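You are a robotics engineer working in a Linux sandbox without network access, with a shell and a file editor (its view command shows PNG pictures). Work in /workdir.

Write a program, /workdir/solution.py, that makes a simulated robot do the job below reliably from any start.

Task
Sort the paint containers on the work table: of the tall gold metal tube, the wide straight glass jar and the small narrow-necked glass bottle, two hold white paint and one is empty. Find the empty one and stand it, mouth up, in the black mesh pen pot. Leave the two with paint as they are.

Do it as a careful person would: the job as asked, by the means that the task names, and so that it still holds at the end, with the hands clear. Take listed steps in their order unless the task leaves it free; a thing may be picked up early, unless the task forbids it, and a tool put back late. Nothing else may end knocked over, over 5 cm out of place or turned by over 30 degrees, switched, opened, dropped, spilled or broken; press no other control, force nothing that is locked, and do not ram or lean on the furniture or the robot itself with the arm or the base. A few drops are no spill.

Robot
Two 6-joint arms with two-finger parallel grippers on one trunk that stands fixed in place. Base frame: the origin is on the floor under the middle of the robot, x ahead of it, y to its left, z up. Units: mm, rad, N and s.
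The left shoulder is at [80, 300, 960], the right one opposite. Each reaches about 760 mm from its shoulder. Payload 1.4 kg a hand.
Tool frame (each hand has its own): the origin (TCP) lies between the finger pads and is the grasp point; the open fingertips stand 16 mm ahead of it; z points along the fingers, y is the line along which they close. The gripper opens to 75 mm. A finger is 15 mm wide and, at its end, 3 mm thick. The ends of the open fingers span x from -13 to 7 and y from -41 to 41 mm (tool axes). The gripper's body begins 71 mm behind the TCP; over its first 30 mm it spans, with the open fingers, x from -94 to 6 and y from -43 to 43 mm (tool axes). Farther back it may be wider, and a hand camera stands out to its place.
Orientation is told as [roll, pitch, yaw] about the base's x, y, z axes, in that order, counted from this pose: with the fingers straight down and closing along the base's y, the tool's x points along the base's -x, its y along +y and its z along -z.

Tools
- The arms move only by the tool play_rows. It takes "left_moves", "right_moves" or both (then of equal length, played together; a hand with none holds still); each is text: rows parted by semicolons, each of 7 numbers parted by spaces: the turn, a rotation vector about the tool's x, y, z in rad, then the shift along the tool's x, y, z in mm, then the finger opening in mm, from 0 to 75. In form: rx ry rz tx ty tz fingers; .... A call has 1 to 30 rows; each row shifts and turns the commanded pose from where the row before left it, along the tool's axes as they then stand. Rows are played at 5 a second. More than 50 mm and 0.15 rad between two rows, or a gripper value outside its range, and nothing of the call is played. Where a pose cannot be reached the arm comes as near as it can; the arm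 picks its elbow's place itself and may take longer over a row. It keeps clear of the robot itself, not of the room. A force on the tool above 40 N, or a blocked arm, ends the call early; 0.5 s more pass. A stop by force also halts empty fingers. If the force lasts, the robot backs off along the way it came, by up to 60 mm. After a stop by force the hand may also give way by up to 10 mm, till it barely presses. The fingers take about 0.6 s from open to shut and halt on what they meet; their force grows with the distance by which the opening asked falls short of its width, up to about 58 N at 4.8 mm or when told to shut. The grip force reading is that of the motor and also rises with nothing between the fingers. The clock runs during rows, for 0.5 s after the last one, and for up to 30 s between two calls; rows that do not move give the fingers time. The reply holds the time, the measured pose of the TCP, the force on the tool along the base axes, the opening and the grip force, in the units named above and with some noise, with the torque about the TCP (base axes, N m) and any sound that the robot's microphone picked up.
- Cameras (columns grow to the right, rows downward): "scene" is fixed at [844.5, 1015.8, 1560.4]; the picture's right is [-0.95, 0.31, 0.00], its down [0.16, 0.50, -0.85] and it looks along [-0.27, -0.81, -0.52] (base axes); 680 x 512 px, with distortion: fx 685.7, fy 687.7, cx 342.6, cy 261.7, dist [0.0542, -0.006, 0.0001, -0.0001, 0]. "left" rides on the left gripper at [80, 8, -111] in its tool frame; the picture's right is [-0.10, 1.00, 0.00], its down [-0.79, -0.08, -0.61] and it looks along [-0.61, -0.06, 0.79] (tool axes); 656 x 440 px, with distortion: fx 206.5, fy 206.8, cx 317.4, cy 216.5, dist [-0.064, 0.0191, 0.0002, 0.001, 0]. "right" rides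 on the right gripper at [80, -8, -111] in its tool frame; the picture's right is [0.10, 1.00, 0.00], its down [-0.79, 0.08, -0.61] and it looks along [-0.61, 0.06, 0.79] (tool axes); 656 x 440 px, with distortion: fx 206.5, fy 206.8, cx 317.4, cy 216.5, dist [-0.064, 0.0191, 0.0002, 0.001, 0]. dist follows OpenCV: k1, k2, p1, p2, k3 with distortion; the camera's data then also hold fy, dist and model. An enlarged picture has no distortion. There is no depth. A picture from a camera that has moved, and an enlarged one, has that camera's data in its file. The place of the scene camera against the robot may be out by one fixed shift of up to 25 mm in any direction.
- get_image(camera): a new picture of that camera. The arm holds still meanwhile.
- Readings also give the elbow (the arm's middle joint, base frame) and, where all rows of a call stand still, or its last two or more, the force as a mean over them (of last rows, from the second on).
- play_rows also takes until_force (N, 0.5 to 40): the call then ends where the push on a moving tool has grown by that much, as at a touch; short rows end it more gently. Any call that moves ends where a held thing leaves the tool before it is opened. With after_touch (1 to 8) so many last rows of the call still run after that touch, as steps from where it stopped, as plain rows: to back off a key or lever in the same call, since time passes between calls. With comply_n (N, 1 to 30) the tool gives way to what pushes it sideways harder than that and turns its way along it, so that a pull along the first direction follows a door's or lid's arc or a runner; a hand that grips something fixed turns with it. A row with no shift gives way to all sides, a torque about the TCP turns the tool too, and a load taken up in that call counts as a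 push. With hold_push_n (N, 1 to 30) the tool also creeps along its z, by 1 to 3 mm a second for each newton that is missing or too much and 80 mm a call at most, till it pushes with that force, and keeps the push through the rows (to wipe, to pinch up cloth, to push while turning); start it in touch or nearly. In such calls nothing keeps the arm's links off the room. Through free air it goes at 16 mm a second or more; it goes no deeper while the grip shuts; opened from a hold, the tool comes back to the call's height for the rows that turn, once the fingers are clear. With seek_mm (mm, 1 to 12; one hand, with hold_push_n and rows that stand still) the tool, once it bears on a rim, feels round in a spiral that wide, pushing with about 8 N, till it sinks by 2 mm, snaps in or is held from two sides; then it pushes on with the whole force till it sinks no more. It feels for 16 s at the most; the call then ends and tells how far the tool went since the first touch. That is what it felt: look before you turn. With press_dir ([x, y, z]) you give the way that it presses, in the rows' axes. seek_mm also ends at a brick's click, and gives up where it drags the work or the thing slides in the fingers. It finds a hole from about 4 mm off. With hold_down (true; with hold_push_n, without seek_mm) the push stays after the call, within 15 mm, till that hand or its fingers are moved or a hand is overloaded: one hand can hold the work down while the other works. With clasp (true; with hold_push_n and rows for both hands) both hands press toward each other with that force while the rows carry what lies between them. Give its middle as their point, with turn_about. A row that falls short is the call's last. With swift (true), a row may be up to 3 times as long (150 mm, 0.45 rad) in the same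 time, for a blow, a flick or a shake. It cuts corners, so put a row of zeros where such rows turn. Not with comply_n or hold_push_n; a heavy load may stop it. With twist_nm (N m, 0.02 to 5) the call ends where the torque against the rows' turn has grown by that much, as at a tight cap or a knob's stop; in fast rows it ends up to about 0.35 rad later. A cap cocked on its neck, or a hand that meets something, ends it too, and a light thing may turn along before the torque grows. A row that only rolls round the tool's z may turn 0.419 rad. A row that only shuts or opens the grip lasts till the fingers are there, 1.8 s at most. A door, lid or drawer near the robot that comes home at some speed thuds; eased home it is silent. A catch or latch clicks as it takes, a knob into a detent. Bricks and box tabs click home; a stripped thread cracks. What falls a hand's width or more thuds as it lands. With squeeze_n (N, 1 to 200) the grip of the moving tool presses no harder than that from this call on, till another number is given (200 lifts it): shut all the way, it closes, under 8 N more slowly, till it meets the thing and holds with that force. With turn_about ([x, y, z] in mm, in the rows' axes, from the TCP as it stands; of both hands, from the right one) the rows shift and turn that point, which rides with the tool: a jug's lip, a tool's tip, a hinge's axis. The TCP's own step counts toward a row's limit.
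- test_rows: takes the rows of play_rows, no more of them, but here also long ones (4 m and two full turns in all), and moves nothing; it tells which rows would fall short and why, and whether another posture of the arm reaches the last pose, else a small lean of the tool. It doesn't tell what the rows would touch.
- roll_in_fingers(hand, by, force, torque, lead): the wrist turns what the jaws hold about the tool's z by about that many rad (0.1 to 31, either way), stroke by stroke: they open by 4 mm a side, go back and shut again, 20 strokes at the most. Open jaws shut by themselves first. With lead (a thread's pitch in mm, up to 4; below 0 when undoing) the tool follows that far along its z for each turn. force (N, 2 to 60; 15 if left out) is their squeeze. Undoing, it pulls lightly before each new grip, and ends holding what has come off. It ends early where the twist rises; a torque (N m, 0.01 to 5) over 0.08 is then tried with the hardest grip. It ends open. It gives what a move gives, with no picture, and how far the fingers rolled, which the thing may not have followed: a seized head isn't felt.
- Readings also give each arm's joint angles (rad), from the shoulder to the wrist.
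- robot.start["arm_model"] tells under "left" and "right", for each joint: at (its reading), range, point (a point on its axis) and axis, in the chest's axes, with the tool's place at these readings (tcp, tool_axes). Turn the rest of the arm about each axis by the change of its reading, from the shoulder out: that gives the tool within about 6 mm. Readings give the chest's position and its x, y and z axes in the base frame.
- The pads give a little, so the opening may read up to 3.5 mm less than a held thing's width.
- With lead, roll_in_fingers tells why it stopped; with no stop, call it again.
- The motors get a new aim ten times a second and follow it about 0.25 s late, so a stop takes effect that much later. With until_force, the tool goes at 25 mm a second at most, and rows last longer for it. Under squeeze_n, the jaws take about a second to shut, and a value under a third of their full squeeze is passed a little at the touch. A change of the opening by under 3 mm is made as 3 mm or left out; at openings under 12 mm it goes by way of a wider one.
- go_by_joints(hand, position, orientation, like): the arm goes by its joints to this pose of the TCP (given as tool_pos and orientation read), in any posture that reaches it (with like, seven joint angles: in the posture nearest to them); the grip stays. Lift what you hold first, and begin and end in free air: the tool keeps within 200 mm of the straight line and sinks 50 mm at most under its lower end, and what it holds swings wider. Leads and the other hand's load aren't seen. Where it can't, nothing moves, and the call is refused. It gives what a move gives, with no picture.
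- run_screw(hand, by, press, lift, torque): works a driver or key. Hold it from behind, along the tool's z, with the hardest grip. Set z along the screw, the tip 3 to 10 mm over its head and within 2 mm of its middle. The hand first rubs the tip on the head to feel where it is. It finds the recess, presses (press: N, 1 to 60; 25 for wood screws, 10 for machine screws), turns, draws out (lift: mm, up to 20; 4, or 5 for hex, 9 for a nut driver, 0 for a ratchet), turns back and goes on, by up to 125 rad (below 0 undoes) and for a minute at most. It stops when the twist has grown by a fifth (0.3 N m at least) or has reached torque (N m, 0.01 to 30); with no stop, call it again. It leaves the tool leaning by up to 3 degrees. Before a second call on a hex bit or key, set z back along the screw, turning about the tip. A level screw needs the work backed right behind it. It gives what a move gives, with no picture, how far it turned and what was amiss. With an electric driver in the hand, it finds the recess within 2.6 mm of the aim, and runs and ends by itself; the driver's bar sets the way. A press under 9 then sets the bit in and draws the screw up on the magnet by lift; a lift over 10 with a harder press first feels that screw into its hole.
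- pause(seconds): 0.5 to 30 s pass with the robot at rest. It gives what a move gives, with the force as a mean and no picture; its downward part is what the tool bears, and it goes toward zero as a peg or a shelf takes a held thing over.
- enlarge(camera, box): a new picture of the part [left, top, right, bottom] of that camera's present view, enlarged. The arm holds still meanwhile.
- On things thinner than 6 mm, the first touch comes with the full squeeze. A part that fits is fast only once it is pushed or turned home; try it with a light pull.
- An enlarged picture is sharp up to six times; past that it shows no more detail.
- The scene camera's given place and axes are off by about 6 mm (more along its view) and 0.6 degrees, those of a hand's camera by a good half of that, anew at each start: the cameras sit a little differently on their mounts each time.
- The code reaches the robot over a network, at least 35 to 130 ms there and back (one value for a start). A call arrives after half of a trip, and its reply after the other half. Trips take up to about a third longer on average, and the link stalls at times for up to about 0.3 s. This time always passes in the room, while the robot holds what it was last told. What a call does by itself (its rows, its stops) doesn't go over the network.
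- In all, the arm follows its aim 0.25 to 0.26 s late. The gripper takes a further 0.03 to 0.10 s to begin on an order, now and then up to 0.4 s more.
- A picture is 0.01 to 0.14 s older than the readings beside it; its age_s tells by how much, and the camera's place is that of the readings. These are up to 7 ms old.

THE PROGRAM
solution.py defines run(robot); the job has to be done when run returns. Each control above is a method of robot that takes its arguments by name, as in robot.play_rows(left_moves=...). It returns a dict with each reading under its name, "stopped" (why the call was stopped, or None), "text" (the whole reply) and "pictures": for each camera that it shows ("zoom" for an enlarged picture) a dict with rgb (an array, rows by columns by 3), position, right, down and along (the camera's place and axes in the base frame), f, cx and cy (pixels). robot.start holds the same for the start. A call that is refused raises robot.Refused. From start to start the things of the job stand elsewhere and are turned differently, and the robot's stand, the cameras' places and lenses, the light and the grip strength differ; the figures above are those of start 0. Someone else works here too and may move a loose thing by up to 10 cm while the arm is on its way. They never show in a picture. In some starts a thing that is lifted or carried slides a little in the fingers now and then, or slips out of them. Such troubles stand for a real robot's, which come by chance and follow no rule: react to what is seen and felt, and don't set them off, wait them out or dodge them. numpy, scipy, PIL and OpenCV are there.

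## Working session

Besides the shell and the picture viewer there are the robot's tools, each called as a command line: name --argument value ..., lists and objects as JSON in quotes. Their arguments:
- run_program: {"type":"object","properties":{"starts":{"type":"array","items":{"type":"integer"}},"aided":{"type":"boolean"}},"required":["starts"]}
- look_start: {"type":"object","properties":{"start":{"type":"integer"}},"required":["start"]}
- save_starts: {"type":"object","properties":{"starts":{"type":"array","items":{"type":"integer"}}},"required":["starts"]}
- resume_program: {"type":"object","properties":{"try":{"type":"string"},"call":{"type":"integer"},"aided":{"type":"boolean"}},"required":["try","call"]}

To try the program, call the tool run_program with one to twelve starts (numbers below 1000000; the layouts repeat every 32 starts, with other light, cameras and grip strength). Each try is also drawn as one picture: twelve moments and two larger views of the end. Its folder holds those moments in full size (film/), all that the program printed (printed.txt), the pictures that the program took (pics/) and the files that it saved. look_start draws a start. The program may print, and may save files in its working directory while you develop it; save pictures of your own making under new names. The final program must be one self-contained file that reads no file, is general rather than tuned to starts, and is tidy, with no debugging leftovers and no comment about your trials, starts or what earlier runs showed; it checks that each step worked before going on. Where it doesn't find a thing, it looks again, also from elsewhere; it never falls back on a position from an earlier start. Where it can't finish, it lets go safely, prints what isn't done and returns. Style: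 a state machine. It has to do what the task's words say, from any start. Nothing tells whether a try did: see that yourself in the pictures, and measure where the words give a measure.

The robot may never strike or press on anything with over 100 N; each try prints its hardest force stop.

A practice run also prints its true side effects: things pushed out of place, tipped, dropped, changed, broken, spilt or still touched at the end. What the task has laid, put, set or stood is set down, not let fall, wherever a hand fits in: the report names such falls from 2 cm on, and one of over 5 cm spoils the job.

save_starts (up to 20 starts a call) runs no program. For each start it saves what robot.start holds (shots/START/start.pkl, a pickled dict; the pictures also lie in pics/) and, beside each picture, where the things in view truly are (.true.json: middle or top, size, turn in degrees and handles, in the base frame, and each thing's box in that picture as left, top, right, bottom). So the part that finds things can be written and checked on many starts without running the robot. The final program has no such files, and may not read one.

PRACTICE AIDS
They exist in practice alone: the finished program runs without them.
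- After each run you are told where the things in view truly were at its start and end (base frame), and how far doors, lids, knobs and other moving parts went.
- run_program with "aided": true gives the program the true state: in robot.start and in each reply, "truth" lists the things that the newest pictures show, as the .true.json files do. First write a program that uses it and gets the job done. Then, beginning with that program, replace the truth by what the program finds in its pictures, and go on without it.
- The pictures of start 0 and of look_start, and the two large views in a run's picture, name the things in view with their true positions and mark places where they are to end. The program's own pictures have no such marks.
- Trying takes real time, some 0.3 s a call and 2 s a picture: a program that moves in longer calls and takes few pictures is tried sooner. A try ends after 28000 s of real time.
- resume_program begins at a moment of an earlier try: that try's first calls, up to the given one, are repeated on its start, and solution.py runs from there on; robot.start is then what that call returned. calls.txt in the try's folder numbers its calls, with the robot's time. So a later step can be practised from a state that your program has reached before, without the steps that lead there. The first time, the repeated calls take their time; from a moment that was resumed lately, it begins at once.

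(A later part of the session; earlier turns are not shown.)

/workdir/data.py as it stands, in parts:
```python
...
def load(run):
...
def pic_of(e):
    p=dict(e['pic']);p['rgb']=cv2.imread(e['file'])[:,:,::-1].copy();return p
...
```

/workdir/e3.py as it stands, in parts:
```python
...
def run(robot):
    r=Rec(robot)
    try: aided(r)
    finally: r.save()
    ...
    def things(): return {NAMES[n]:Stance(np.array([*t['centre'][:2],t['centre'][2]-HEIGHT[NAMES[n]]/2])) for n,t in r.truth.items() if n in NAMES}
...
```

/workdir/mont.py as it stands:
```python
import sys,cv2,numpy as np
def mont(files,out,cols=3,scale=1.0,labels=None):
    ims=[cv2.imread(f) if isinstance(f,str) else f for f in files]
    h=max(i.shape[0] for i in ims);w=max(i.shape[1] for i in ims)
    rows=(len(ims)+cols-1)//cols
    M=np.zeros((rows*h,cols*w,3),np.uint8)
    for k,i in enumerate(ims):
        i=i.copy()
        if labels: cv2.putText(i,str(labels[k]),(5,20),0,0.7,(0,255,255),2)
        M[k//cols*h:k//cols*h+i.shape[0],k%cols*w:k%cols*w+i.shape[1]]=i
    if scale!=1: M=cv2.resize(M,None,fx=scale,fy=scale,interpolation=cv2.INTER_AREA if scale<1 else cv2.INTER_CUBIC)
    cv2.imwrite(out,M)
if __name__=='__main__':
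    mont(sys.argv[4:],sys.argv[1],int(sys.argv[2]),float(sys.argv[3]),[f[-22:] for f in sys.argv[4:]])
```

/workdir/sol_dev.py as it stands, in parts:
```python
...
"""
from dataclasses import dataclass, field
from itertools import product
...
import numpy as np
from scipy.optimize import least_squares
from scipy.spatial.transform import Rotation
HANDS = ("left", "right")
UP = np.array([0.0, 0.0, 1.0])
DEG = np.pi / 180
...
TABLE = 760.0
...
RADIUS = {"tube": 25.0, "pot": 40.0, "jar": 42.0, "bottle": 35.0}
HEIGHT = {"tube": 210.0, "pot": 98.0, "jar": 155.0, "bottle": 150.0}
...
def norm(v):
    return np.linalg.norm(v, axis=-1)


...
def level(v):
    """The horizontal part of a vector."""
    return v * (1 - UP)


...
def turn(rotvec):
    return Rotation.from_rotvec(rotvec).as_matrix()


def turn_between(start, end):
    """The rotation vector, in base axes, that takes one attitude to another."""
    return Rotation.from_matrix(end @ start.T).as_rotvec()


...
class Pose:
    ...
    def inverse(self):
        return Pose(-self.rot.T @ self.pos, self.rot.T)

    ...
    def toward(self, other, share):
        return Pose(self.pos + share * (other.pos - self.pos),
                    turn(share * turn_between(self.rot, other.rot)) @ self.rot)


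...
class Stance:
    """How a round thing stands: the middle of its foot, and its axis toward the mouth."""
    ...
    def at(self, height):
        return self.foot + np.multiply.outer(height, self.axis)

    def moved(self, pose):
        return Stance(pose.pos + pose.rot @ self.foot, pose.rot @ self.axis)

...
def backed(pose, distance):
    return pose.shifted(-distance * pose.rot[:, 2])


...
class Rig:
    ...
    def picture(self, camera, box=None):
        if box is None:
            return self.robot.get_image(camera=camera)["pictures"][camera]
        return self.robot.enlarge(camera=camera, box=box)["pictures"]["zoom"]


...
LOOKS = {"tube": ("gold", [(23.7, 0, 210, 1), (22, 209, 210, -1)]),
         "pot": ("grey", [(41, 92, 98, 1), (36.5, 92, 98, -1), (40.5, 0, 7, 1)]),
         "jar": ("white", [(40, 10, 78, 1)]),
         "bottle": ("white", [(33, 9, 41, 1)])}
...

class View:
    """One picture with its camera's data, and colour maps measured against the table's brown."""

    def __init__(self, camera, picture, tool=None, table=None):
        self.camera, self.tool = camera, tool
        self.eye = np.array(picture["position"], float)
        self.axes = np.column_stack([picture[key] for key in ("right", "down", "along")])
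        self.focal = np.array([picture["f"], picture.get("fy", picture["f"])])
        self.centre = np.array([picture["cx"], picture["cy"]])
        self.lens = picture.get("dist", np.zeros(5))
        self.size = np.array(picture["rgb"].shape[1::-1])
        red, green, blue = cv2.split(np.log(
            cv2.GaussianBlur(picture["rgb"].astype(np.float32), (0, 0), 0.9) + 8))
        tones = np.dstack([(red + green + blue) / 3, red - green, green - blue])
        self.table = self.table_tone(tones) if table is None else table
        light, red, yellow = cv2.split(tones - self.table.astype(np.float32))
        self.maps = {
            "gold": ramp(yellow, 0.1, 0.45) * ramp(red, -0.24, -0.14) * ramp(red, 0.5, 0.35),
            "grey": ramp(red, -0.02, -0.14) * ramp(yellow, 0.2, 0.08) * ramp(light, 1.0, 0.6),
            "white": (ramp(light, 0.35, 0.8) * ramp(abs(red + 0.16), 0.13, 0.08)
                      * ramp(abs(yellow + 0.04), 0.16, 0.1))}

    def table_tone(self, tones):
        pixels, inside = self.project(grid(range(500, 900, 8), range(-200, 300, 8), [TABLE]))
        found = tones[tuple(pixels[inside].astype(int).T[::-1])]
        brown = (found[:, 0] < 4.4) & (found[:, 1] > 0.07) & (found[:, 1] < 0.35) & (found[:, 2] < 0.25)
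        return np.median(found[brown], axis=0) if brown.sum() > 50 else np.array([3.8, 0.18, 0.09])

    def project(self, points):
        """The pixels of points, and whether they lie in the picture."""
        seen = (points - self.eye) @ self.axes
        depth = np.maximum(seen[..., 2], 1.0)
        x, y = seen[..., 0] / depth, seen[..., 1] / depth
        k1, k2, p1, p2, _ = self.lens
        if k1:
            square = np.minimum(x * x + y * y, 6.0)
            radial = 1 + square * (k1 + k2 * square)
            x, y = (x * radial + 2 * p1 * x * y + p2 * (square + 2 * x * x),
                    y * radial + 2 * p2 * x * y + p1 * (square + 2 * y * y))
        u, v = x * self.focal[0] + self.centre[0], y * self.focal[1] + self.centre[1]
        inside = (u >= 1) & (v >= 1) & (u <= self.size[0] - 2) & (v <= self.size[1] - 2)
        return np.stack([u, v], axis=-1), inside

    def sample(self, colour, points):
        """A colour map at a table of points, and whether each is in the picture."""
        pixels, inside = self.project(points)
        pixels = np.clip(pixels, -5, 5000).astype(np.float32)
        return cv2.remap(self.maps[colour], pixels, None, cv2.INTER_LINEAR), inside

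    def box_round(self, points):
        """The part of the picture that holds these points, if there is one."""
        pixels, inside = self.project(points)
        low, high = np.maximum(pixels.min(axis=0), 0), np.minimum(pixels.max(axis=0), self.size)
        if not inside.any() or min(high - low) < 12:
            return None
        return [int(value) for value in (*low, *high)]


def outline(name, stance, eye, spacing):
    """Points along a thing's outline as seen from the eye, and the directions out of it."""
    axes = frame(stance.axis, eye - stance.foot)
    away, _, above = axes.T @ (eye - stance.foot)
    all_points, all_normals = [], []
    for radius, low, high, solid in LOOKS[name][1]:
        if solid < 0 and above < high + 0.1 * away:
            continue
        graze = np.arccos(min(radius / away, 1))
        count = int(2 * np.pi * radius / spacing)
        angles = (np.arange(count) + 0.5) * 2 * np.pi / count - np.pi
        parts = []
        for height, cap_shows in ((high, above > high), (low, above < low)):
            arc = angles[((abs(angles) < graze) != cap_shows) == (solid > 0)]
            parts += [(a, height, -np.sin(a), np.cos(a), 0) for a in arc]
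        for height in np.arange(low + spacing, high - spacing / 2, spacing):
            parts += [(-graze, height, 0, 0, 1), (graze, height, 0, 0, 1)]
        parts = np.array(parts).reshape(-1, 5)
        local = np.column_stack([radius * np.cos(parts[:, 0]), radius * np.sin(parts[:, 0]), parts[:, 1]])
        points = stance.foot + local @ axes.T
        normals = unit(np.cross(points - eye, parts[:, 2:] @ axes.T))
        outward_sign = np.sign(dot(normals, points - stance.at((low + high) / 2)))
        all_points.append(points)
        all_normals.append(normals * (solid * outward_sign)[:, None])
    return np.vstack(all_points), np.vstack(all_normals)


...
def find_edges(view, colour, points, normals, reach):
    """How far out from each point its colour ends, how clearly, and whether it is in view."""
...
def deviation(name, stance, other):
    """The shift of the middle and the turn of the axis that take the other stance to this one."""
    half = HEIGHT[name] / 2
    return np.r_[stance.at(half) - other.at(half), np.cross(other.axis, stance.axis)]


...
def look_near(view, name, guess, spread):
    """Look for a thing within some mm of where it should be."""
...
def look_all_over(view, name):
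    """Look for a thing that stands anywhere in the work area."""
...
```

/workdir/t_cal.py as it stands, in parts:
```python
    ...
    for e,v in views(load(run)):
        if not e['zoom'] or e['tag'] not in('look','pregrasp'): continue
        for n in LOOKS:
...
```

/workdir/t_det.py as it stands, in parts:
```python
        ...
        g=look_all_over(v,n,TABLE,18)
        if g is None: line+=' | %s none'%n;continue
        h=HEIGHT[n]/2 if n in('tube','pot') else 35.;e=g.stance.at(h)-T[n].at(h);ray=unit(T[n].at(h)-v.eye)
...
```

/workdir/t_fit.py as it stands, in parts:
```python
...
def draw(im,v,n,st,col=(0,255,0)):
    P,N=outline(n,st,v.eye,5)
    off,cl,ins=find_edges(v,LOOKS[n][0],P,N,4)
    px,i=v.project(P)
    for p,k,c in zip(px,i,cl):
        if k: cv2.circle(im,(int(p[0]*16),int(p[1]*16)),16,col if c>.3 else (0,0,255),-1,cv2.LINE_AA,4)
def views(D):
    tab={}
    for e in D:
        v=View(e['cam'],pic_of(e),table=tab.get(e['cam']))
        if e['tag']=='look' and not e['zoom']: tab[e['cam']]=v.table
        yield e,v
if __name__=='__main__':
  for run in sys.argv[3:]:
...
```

```bash
cd /workdir; python - <<'E'
s=open('src/e_vision.py').read()
old=s[s.index('class View:'):s.index('    def table_tone')]
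new='''class Lens:
    """Where a camera stands and how it maps the room to its picture."""

    def __init__(self, picture):
        axes = np.column_stack([picture[key] for key in ("right", "down", "along")])
        self.given = Pose(np.array(picture["position"], float), axes)
        self.eye, self.axes = self.given.pos, self.given.rot
        self.focal = np.array([picture["f"], picture.get("fy", picture["f"])])
        self.centre = np.array([picture["cx"], picture["cy"]])
        self.distortion = picture.get("dist", np.zeros(5))
        self.size = np.array(picture["rgb"].shape[1::-1])

    def place(self, pose):
        self.eye, self.axes = pose.pos, pose.rot
        return self

'''+s[s.index('    def project'):s.index('    def sample')].replace('self.lens','self.distortion')+s[s.index('    def box_round'):s.index('def outline')]+'''class View(Lens):
    """One picture, as colour maps that are measured against the table's brown."""

    def __init__(self, camera, picture, table=None):
        super().__init__(picture)
        self.camera = camera
'''+s[s.index('        red, green, blue = cv2.split'):s.index('    def project')]+s[s.index('    def sample'):s.index('    def box_round')]+'\n'
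s=s[:s.index('class View:')]+new+s[s.index('def outline'):]
open('src/e_vision.py','w').write(s)
E
cat > src/f_belief.py <<'E'

# ---------------------------------------------------------------- keeping track

CAMERAS = ("scene", *HANDS)
SLOT = {name: slice(6 * i, 6 * i + 6) for i, name in enumerate((*CAMERAS, *RADIUS))}
NO_ERROR = Pose(np.zeros(3), np.eye(3))
FAINTEST = {"tube": 0.25, "pot": 0.25, "jar": 0.35, "bottle": 0.35}
CONVINCING = {"tube": 0.6, "pot": 0.55, "jar": 0.75, "bottle": 0.75}
GATE = 30.0


def doubt_of(shift, tilt):
    """The covariance of a shift and a turn that have these standard deviations."""
    return np.diag(np.r_[np.broadcast_to(shift, 3), np.broadcast_to(tilt, 3)] ** 2)


def lever(arm):
    """How a shift and a turn about a pivot show at a point this far from it."""
    return np.block([[np.eye(3), np.cross(np.eye(3), arm).T], [np.zeros((3, 3)), np.eye(3)]])


SCENE_DOUBT = doubt_of(14.0, 0.5 * DEG)
HAND_DOUBT = doubt_of(8.0, 2.6 * DEG)
ON_TABLE = doubt_of((25.0, 25.0, 0.8), 0.4 * DEG)


class Belief:
    """A Kalman filter on where the things are and how far the scene camera and the hands
    lie from where they are said to be. A held tube is kept in the frame of its hand."""

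    def __init__(self, given):
        self.given = dict(given)
        self.error = dict.fromkeys(CAMERAS, NO_ERROR)
        self.things, self.holder, self.grip = {}, None, None
        self.doubt = block_diag(SCENE_DOUBT, HAND_DOUBT, HAND_DOUBT, *[ON_TABLE] * len(RADIUS))

    def pose(self, part):
        return self.given[part] @ self.error[part]

    def pivot(self, part):
        return backed(self.pose(part), 100).pos

    def corrected(self, camera, given):
        """The true pose of what rides with a camera's carrier and is said to be at a pose."""
        return self.pose(camera) @ self.given[camera].inverse() @ given

    def put(self, name, stance, doubt):
        """Start afresh on a thing."""
        self.things[name] = stance
        self.doubt[SLOT[name], :] = self.doubt[:, SLOT[name]] = 0
        self.loosen(name, doubt)

    def loosen(self, name, doubt):
        self.doubt[SLOT[name], SLOT[name]] += doubt

    def take_hold(self, hand):
        self.holder, self.grip = hand, self.things["tube"].moved(self.pose(hand).inverse())
        self.put("tube", self.things["tube"], doubt_of(8.0, 3 * DEG))

    def let_go(self, stance, doubt):
        self.holder = self.grip = None
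        self.put("tube", stance, doubt)

    def hand_moved(self, hand, given):
        """The farther a hand goes, the less its old error tells about the new one."""
        before, self.given[hand] = self.given[hand], given
        keep = np.exp(-0.006 - norm(given.pos - before.pos) / 1500
                      - norm(turn_between(before.rot, given.rot)) / 3)
        self.error[hand] = NO_ERROR.toward(self.error[hand], keep)
        self.doubt[SLOT[hand], :] *= keep
        self.doubt[:, SLOT[hand]] *= keep
        self.loosen(hand, (1 - keep ** 2) * HAND_DOUBT)
        if hand == self.holder:
            self.things["tube"] = self.grip.moved(self.pose(hand))
            self.loosen("tube", doubt_of((1.5, 1.5, 12.0), 0.8 * DEG))

    def slopes(self, name, height, camera=None):
        """How all errors show at a height on a thing, in the room or as a camera sees it."""
        stance, slopes = self.things[name], np.zeros((6, len(self.doubt)))
        slopes[:, SLOT[name]] = lever((height - HEIGHT[name] / 2) * stance.axis)
        if name == "tube" and self.holder:
            slopes[:, SLOT[self.holder]] += lever(stance.at(height) - self.pivot(self.holder))
        if camera:
            slopes[:, SLOT[camera]] -= lever(stance.at(height) - self.pivot(camera))
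        return slopes

    def widest(self, slopes):
        """The standard deviation of these combinations of errors, in its worst direction."""
        return np.sqrt(np.linalg.eigvalsh(slopes @ self.doubt @ slopes.T)[-1])

    def amend(self, change):
        for name, stance in self.things.items():
            shift, tip = change[SLOT[name]].reshape(2, 3)
            axis, half = turn(tip) @ stance.axis, HEIGHT[name] / 2
            self.things[name] = Stance(stance.at(half) + shift - half * axis, axis)
        if self.holder:
            self.grip = self.things["tube"].moved(self.pose(self.holder).inverse())
        for part in CAMERAS:
            shift, tip = change[SLOT[part]].reshape(2, 3)
            pose, pivot = self.pose(part), self.pivot(part)
            pose = Pose(pivot + shift + turn(tip) @ (pose.pos - pivot), turn(tip) @ pose.rot)
            self.error[part] = self.given[part].inverse() @ pose
        if self.holder:
            self.things["tube"] = self.grip.moved(self.pose(self.holder))

    def confirm(self, name, views):
        """Take in what the views show of a thing near its place. Gives each camera's quality."""
        qualities = {}
        for view in views:
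            view.place(self.corrected(view.camera, view.given))
            guess, slopes = self.things[name], self.slopes(name, HEIGHT[name] / 2, view.camera)
            if not view.project(guess.at(np.linspace(0, HEIGHT[name], 5)))[1].any():
                continue
            for seen in look_near(view, name, guess, min(2.5 * self.widest(slopes[:3]) + 8, 60)):
                miss = deviation(name, seen.stance, guess)
                weight = seen.weight @ np.linalg.inv(np.eye(6) + slopes @ self.doubt @ slopes.T @ seen.weight)
                NOTE(name, view, seen, miss, miss @ weight @ miss)  # DEV
                if seen.quality > FAINTEST[name] and miss @ weight @ miss < GATE:
                    gain = self.doubt @ slopes.T @ weight
                    self.doubt -= gain @ slopes @ self.doubt
                    self.doubt = (self.doubt + self.doubt.T) / 2
                    self.amend(gain @ miss)
                    qualities[view.camera] = seen.quality
                    break
        return qualities

    def search(self, name, views, to_beat=0.0):
        """Look for a thing all over the table, and keep the place that most views agree on."""
        found = [seen for view in views
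                 for seen in look_all_over(view.place(self.corrected(view.camera, view.given)), name)
                 if seen.quality > FAINTEST[name]]
        tried, best = [], (max(CONVINCING[name], to_beat), None, {})
        for seen in sorted(found, key=lambda seen: -seen.quality):
            foot = level(seen.stance.at(40)) + TABLE * UP
            if len(tried) == 4 or any(norm(foot - old) < 35 for old in tried):
                continue
            tried.append(foot)
            trial = deepcopy(self)
            trial.put(name, Stance(foot), ON_TABLE)
            qualities = trial.confirm(name, views)
            if sum(qualities.values()) > best[0] and not trial.overlaps(name):
                best = (sum(qualities.values()), trial, qualities)
        if best[1]:
            vars(self).update(vars(best[1]))
        return best[2]

    def overlaps(self, name):
        """Whether a glass container is thought to be where the other one is."""
        glass = [self.things[each].foot for each in ("jar", "bottle") if each in self.things]
        return name in ("jar", "bottle") and len(glass) == 2 and norm(glass[0] - glass[1]) < 55
E
sed -i 's/^from dataclasses import/from copy import deepcopy\nfrom dataclasses import/; s/^from scipy.optimize import least_squares/from scipy.linalg import block_diag/' src/a_head.py
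cat > src/g_dev.py <<'E'
def NOTE(*a): pass  # DEV
E
cat > t_rep.py <<'E'
from data import *
import sol_dev
from mont import mont
from t_fit import draw
notes=[]
sol_dev.NOTE=lambda n,v,seen,miss,chi: notes.append((n,v.camera,seen.quality,chi))
def replay(run,show=()):
    D=load(run);B=Belief({'scene':Lens(pic_of(D[0])).given,**D[0]['tool']});tab={};ims=[];lab=[]
    groups=[]
    for e in D[3:]:
        if not groups or groups[-1][0]['tag']!=e['tag']: groups.append([])
        groups[-1].append(e)
    hand=[e['cam'] for e in D if e['tag']=='pregrasp'][0]
    for G in groups:
        tag=G[0]['tag'];T=G[-1]['T'];raw=G[-1]['raw']
        for h in HANDS:
            if norm(G[-1]['tool'][h].pos-B.given[h].pos)>1.5: B.hand_moved(h,G[-1]['tool'][h])
        if tag=='closed': B.take_hold(hand)
        if tag=='open': B.let_go(B.things['tube'],doubt_of(10.,5*DEG))
        pick={}
        for e in G:
            if norm(e['tool'][hand].pos-G[-1]['tool'][hand].pos)>2: continue
            if tag=='look' and not e['zoom']: tab[e['cam']]=View(e['cam'],pic_of(e)).table
            if e['cam'] not in pick or (e['zoom'] and not pick[e['cam']]['zoom']): pick[e['cam']]=e
        order=sorted(pick,key=lambda c:(c!=B.holder,c!='scene'))
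        V=[View(c,pic_of(pick[c]),tab[c]) for c in order]
        t0=time.time();line='%s %-8s'%(run[9:],tag);notes.clear()
        for n in ('jar','bottle','tube','pot') if tag!='look' else ('tube','jar','bottle','pot'):
            q=B.search(n,V) if n not in B.things else B.confirm(n,V)
            if n=='pot' and tag=='hover' and sum(q.values())<.3: q=B.search(n,V);line+=' SEARCH'
            if n not in B.things: line+=' | %s none'%n;continue
            er=B.things[n].at(HEIGHT[n]/2)-T[n].at(HEIGHT[n]/2)
            line+=' | %s %-8s %3.0f %3.0f'%(n[0],''.join('%s%d'%(c[0],min(9,10*x)) for c,x in q.items()),*er[:2])
            if n=='tube': line+=' z%3.0f t%.1f/%.0f'%(er[2],B.things[n].tilt/DEG,raw['tube']['tilt'])
        if B.holder:
            rel=B.things['tube'].at(105.)-B.things['pot'].at(49.)-(T['tube'].at(105.)-T['pot'].at(49.))
            line+=' REL %4.1f %4.1f sd %.1f'%(*rel[:2],B.widest((B.slopes('tube',0)-B.slopes('pot',98))[:2]))
        rej=['%s%s q%.2f x%.0f'%(n[0],c[0],q,x) for n,c,q,x in notes if q>.4 and x>15 and tag!='look']
        print(line,'%.1fs'%(time.time()-t0),*rej)
        if tag in show:
            for v,c in zip(V,order):
                im=(255*(cv2.imread(pick[c]['file'])/255.)**.7).astype(np.uint8);v.place(B.corrected(c,v.given))
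                for n,st in B.things.items(): draw(im,v,n,st)
                ims.append(im);lab.append(tag+' '+c)
    if ims: mont(ims,f'v/rep_{run}.png',3,.85,lab)
if __name__=='__main__':
    for r in sys.argv[2:]: replay(r,sys.argv[1].split(','))
E
python t_rep.py hover,down70 006_start1 006_start4 006_start8 006_start18
```

```text
1 look     | t s9l6r5    12   0 z -0 t0.6/0 | j s5l8r7    10   5 | b s6l9r7     6  -0 | p s7l3r7    -1  -1 2.0s
1 pregrasp | j s5r6      -1   3 | b s7r7      -4   1 | t s9l9r6     0   0 z  1 t0.7/0 | p s6r6       1  -0 0.2s ts q0.95 x21 pr q0.65 x16
1 half     | j           -1   3 | b l6        -2   1 | t l9         1  -0 z  0 t0.6/0 | p l6         1  -2 0.1s pl q0.67 x22
1 grasp    | j           -1   1 | b l4        -3  -1 | t l9         1  -1 z  1 t0.5/0 | p l6         0  -3 0.0s
1 closed   | j s4        -1   0 | b l4s7      -3  -2 | t l7        -1   2 z  1 t3.5/3 | p l6s7      -0  -3 REL -0.6  5.8 sd 4.8 0.1s ts q0.83 x35 ts q0.83 x35 ps q0.79 x29
1 lift     | j s4        -1  -0 | b l4s7      -3  -3 | t l8s6      -7  -2 z -1 t9.1/7 | p s7         1  -3 REL -8.1  1.0 sd 2.9 0.1s ts q0.80 x34 pl q0.48 x59 pl q0.47 x60 ps q0.78 x19
1 hover    | j s8r6      -2   0 | b s5r4      -3  -3 | t l8s7r6    -1  -5 z  3 t6.3/6 | p s6r6      -1  -2 REL -0.3 -2.5 sd 1.2 0.1s ps q0.67 x16
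1 down118  | j s8        -4   1 | b s3        -3  -2 | t s7        -3  -5 z  0 t6.4/6 | p s6        -0  -2 REL -2.8 -2.6 sd 2.4 0.1s ts q0.72 x18 ps q0.68 x21
1 down70   | j s7r5      -4   1 | b s3r4      -3  -2 | t l8s7      -1  -4 z  2 t6.3/6 | p s6r5      -1  -1 REL -0.5 -2.2 sd 2.3 0.1s tr q0.75 x43 ps q0.60 x24 pr q0.60 x17
1 down30   | j s8        -5   1 | b           -3  -2 | t s7        -9  -5 z -5 t4.3/4 | p s6         0  -2 REL -9.3 -3.1 sd 3.0 0.0s ts q0.72 x23 ps q0.60 x15
1 down0    | j s8        -4   1 | b           -2  -2 | t s6       -17  -5 z-12 t3.5/3 | p s5         1  -2 REL -17.9 -3.0 sd 3.2 0.0s ts q0.70 x17 ps q0.59 x19
1 open     | j s8        -4   0 | b           -1  -2 | t s8       -28  -5 z-22 t3.8/0 | p s5         5  -1 0.0s ts q0.80 x16 ps q0.56 x16
1 end      | j r7         0   1 | b s3r3       2  -1 | t s8l8     -17  -4 z-12 t1.6/0 | p r5         3  -1 0.1s tr q0.66 x70 tr q0.58 x41 ps q0.55 x34 pl q0.48 x50 pl q0.48 x50 pr q0.53 x16
4 look     | t s8l8r7    12   9 z -0 t0.3/0 | j s7l7r4     9   8 | b s7l9r8     9   5 | p s6l4r4     4   1 2.0s
4 pregrasp | j s7r3       5   2 | b s6l7r8     0  -4 | t s9l9       1  -1 z  0 t0.1/0 | p s6         2  -1 0.2s br q0.87 x26 tr q0.55 x79 tr q0.55 x79 ps q0.67 x25 pl q0.43 x47 pr q0.44 x41
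4 half     | j            0  -1 | b l7         0  -2 | t l9         1  -2 z  0 t0.1/0 | p            2  -1 0.1s
4 grasp    | j            1  -2 | b l4         1  -2 | t l9         1  -3 z -0 t0.1/0 | p l2         1  -1 0.1s
4 closed   | j s7         0  -2 | b l4s7       0  -2 | t l7s7      -1   2 z -4 t1.2/1 | p l3s6       1  -1 REL -1.5  2.3 sd 2.1 0.1s ts q0.78 x16
4 lift     | j s7         0  -2 | b l4s7       0  -2 | t l7s7      -0   2 z -4 t3.4/4 | p l4s6       1  -1 REL -0.6  1.3 sd 1.9 0.1s pl q0.48 x16 ps q0.67 x18
4 hover    | j           -0  -2 | b s7r8      -0  -3 | t l7s7r7    -4   6 z -8 t2.1/1 | p s5        -1  -2 REL -3.3  7.9 sd 1.7 0.2s jr q0.44 x91 tr q0.73 x24 ps q0.58 x16 pr q0.55 x36
4 down118  | j s3        -1  -4 | b s7        -1  -3 | t s6        -4   8 z-12 t2.5/1 | p s5        -1  -2 REL -3.4 10.0 sd 2.0 0.1s
4 down70   | j           -1  -4 | b s6r8      -1  -3 | t l7s6r7    -3   7 z -9 t1.3/1 | p s5        -0  -3 REL -3.1  9.9 sd 1.4 0.1s ps q0.57 x23 pr q0.49 x55
4 down30   | j s3         0  -5 | b s7        -0  -3 | t s5        -3   7 z-10 t1.6/1 | p s5        -0  -3 REL -3.2  9.7 sd 2.3 0.1s ps q0.56 x18
4 down0    | j s4         2  -6 | b s7         0  -3 | t s5        -4   7 z-12 t1.5/1 | p s5         0  -3 REL -4.0 10.2 sd 2.7 0.1s
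4 open     | j s4         3  -6 | b s7         1  -3 | t s5        -2   6 z-11 t1.5/0 | p s5         1  -3 0.1s ps q0.59 x19
4 end      | j s5         5  -6 | b s7r8       2  -2 | t s6l8r6    -1   5 z -9 t0.9/0 | p            1  -3 0.2s jr q0.43 x79 ps q0.58 x33 pl q0.55 x44 pl q0.55 x44 pr q0.44 x64
8 look     | t s5l8r3    18   6 z -0 t0.1/0 | j s6l8r8    11   0 | b s8l9r9    10   0 | p s5l3r6     7  -0 2.1s
8 pregrasp | j s6l5r6     3   3 | b s8r8       3   1 | t s6r7       4   1 z  0 t0.6/0 | p r6         6  -0 0.2s tl q0.97 x67 tl q0.97 x69 pr q0.67 x17
8 half     | j l7         1   4 | b            2   2 | t l9         3   0 z  0 t0.8/0 | p l6         6  -3 0.1s jl q0.76 x24 bl q0.43 x39 bl q0.42 x37 pl q0.66 x18
8 grasp    | j l4         2   2 | b            2  -1 | t l8         3   1 z  1 t0.6/0 | p l5         5  -3 0.1s bl q0.48 x68
8 closed   | j l5s4       2   3 | b s8         1  -1 | t l6s3       2  -0 z -6 t1.7/1 | p l6s5       5  -2 REL -2.7  1.8 sd 2.5 0.1s bl q0.44 x97
8 lift     | j l3s4       1   3 | b s8         1  -0 | t l7s3       1  -2 z -6 t3.5/3 | p l6s5       5  -1 REL -3.9 -0.2 sd 2.7 0.1s bl q0.49 x113
8 hover    | j s8r6       1   4 | b s7r8       1   1 | t l7s6r6     3  -2 z  4 t6.7/6 | p s5r6       3  -1 REL -0.4 -1.1 sd 1.1 0.1s ps q0.51 x22
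8 down118  | j s9        -0   4 | b s8         0   1 | t s5         3  -3 z  3 t6.9/6 | p s4         3  -1 REL -0.0 -1.9 sd 2.0 0.1s
8 down70   | j s6r6      -0   4 | b s7r6       0   2 | t l7s5r7     2  -4 z  5 t5.5/5 | p            3  -0 REL -0.6 -3.5 sd 1.3 0.2s ts q0.57 x18 tr q0.71 x23 ps q0.56 x33 ps q0.56 x35 pr q0.60 x41
8 down30   | j s9        -1   3 | b s8         0   1 | t s4         3  -1 z  4 t3.4/4 | p s5         3  -0 REL  0.8 -0.1 sd 2.4 0.1s ps q0.53 x18
8 down0    | j s9        -1   3 | b s8         0   1 | t s4         3  -0 z  4 t2.8/3 | p s4         3  -0 REL  0.8  0.4 sd 2.9 0.1s
8 open     | j s9        -1   3 | b s8         0   1 | t s3         4   3 z  8 t0.8/0 | p s5         2  -2 0.1s ps q0.50 x16
8 end      | j           -1   1 | b s8        -0  -0 | t s6l8r7     2  -2 z  5 t1.4/0 | p l5         2  -1 0.1s ts q0.61 x30 ps q0.53 x41 pr q0.53 x66
18 look     | t s4l6r3    34  10 z  0 t0.3/0 | j l8r8      25   6 | b s3l9r9    16   2 | p s3l4r7     9   1 1.9s
18 pregrasp | j s3l4r7     6   4 | b r8         5   3 | t s2l9r9     6   3 z -0 t0.9/0 | p s3r7       7   3 0.2s
18 half     | j l6         4   5 | b l7         3   5 | t l9         5   2 z  0 t0.8/0 | p            5   2 0.1s
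18 grasp    | j l4         3   5 | b l6         2   4 | t l8         5   3 z  0 t0.8/0 | p l4         5   1 0.1s
18 closed   | j l4         3   5 | b l6s8       3   3 | t l7         5   4 z -1 t1.5/2 | p l4s6       6   1 REL -1.6  3.9 sd 4.8 0.1s
18 lift     | j            3   5 | b l5s8       4   3 | t l7         4   6 z -1 t2.3/3 | p l3s7       5   1 REL -0.0  6.2 sd 4.3 0.1s js q0.41 x163 js q0.41 x162
18 hover    | j r7         2   5 | b s8r7       3   3 | t l7s4r6     3   2 z  2 t9.8/10 | p s5r7       4   2 REL -1.0  0.2 sd 0.8 0.1s
18 down118  | j s9         2   4 | b s8         2   4 | t s4         3   3 z -1 t9.9/9 | p s5         4   2 REL -0.6  0.6 sd 2.9 0.1s
18 down70   | j r7         2   4 | b s6r6       2   4 | t l7s3r6     3   1 z  3 t9.0/9 | p s5r6       3   3 REL -1.0 -1.2 sd 0.7 0.1s pr q0.66 x19
18 down30   | j s9         2   3 | b s5         2   4 | t s2         2   2 z -1 t7.1/7 | p s6         3   3 REL -0.7 -0.3 sd 3.7 0.1s
18 down0    | j s9         2   3 | b s4         2   4 | t            2   2 z -1 t5.7/5 | p s6         3   3 REL -0.6 -0.1 sd 5.3 0.1s
18 open     | j s9         2   2 | b s4         2   4 | t           -4  -2 z  9 t6.7/0 | p s5         3   3 0.1s
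18 end      | j r6         2   2 | b r6         2   5 | t s5l8       5  -4 z  0 t4.0/0 | p s4l3r5     0   2 0.2s tr q0.69 x98 tr q0.66 x193
```

View /workdir/v/rep_006_start4.png

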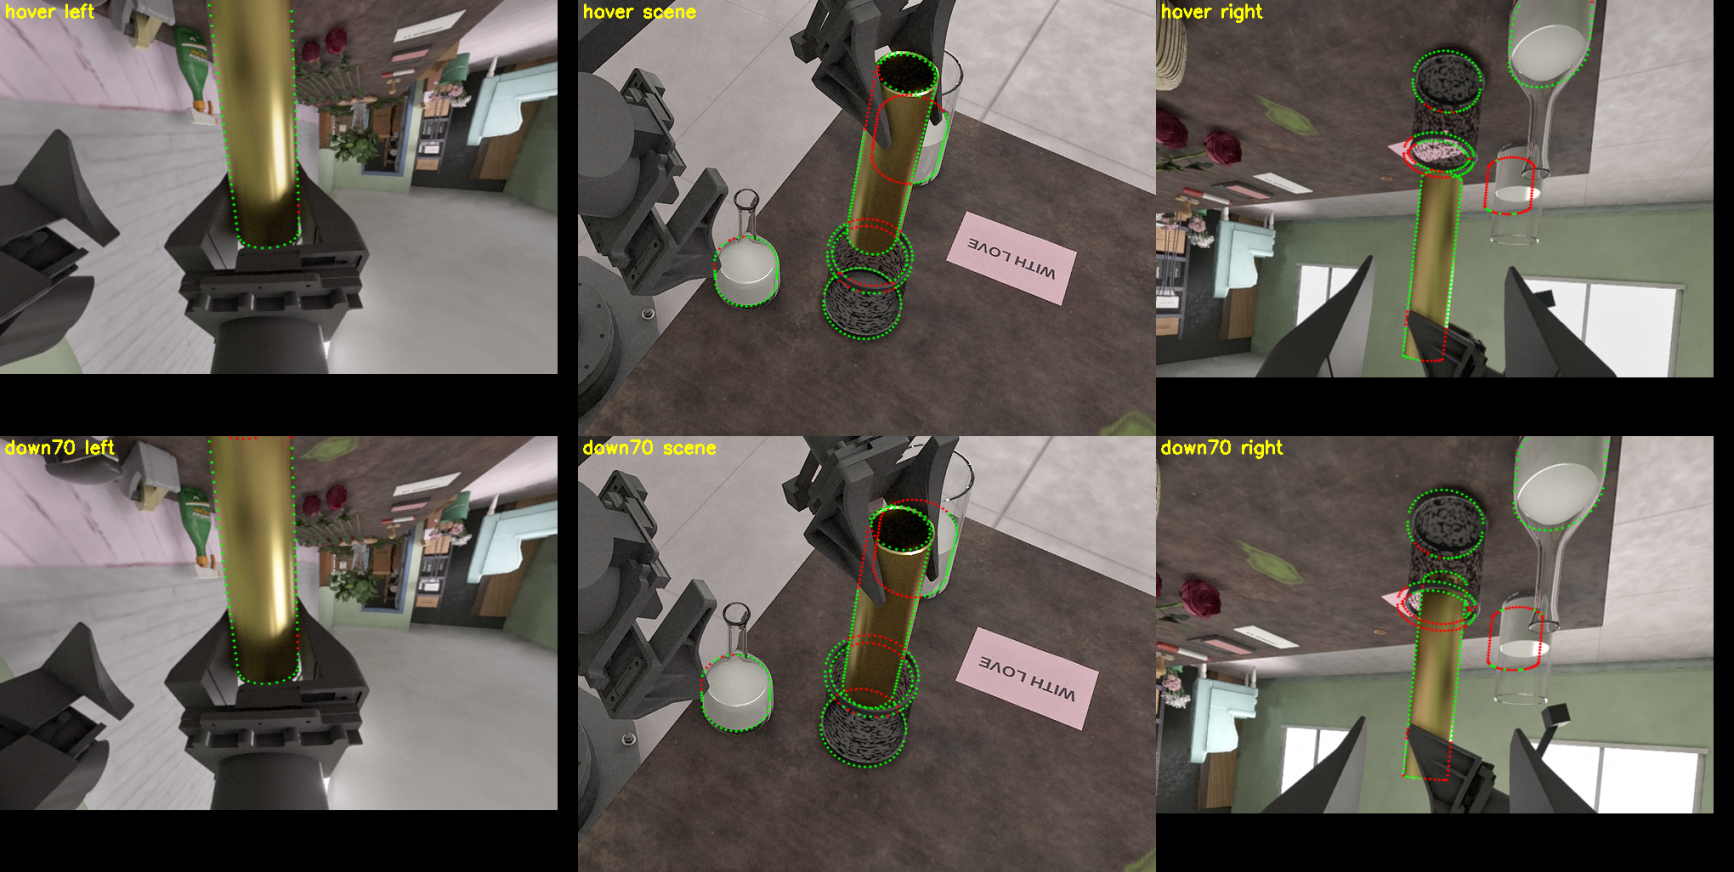

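```bash
cd /workdir; cat > t_zoom.py <<'E'
from t_fit import *
ims=[];lab=[]
name=sys.argv[1]
for run,idx in [a.split(':') for a in sys.argv[2:]]:
    for e,v in views(load('006_start'+run)):
        if e['i']!=int(idx): continue
        g=look_near(v,name,e['T'][name],40)[0]
        im=cv2.imread(e['file']);im=(255*(im/255.)**.6).astype(np.uint8)
        c=v.project(g.stance.at({'pot':49.,'bottle':40.,'jar':50.,'tube':105.}[name]))[0];r=(130 if name=='tube' else 72)*v.focal[0]/norm(g.stance.at(49.)-v.eye);k=290/r
        M=np.array([[k,0,290-k*c[0]],[0,k,290-k*c[1]]]);im=cv2.warpAffine(im,M,(580,580),flags=cv2.INTER_CUBIC)
        P,N=outline(name,g.stance,v.eye,5);off,cl,ins=find_edges(v,LOOKS[name][0],P,N,4)
        for p,q,c2 in zip(v.project(P)[0],v.project(P+off[:,None]*N)[0],cl):
            p=M@[*p,1];q=M@[*q,1];cv2.circle(im,(int(p[0]),int(p[1])),1,(0,255,0),-1)
            if c2>.3: cv2.circle(im,(int(q[0]),int(q[1])),1,(0,0,255),-1)
        ims.append(im);lab.append(f"{run} {e['cam']} t{g.stance.tilt/DEG:.1f}")
mont(ims,'v/m.png',3,1,lab)
E
python t_zoom.py pot 1:16 4:16 27:16 8:16 4:14 8:14
```

```text
(no output)
```

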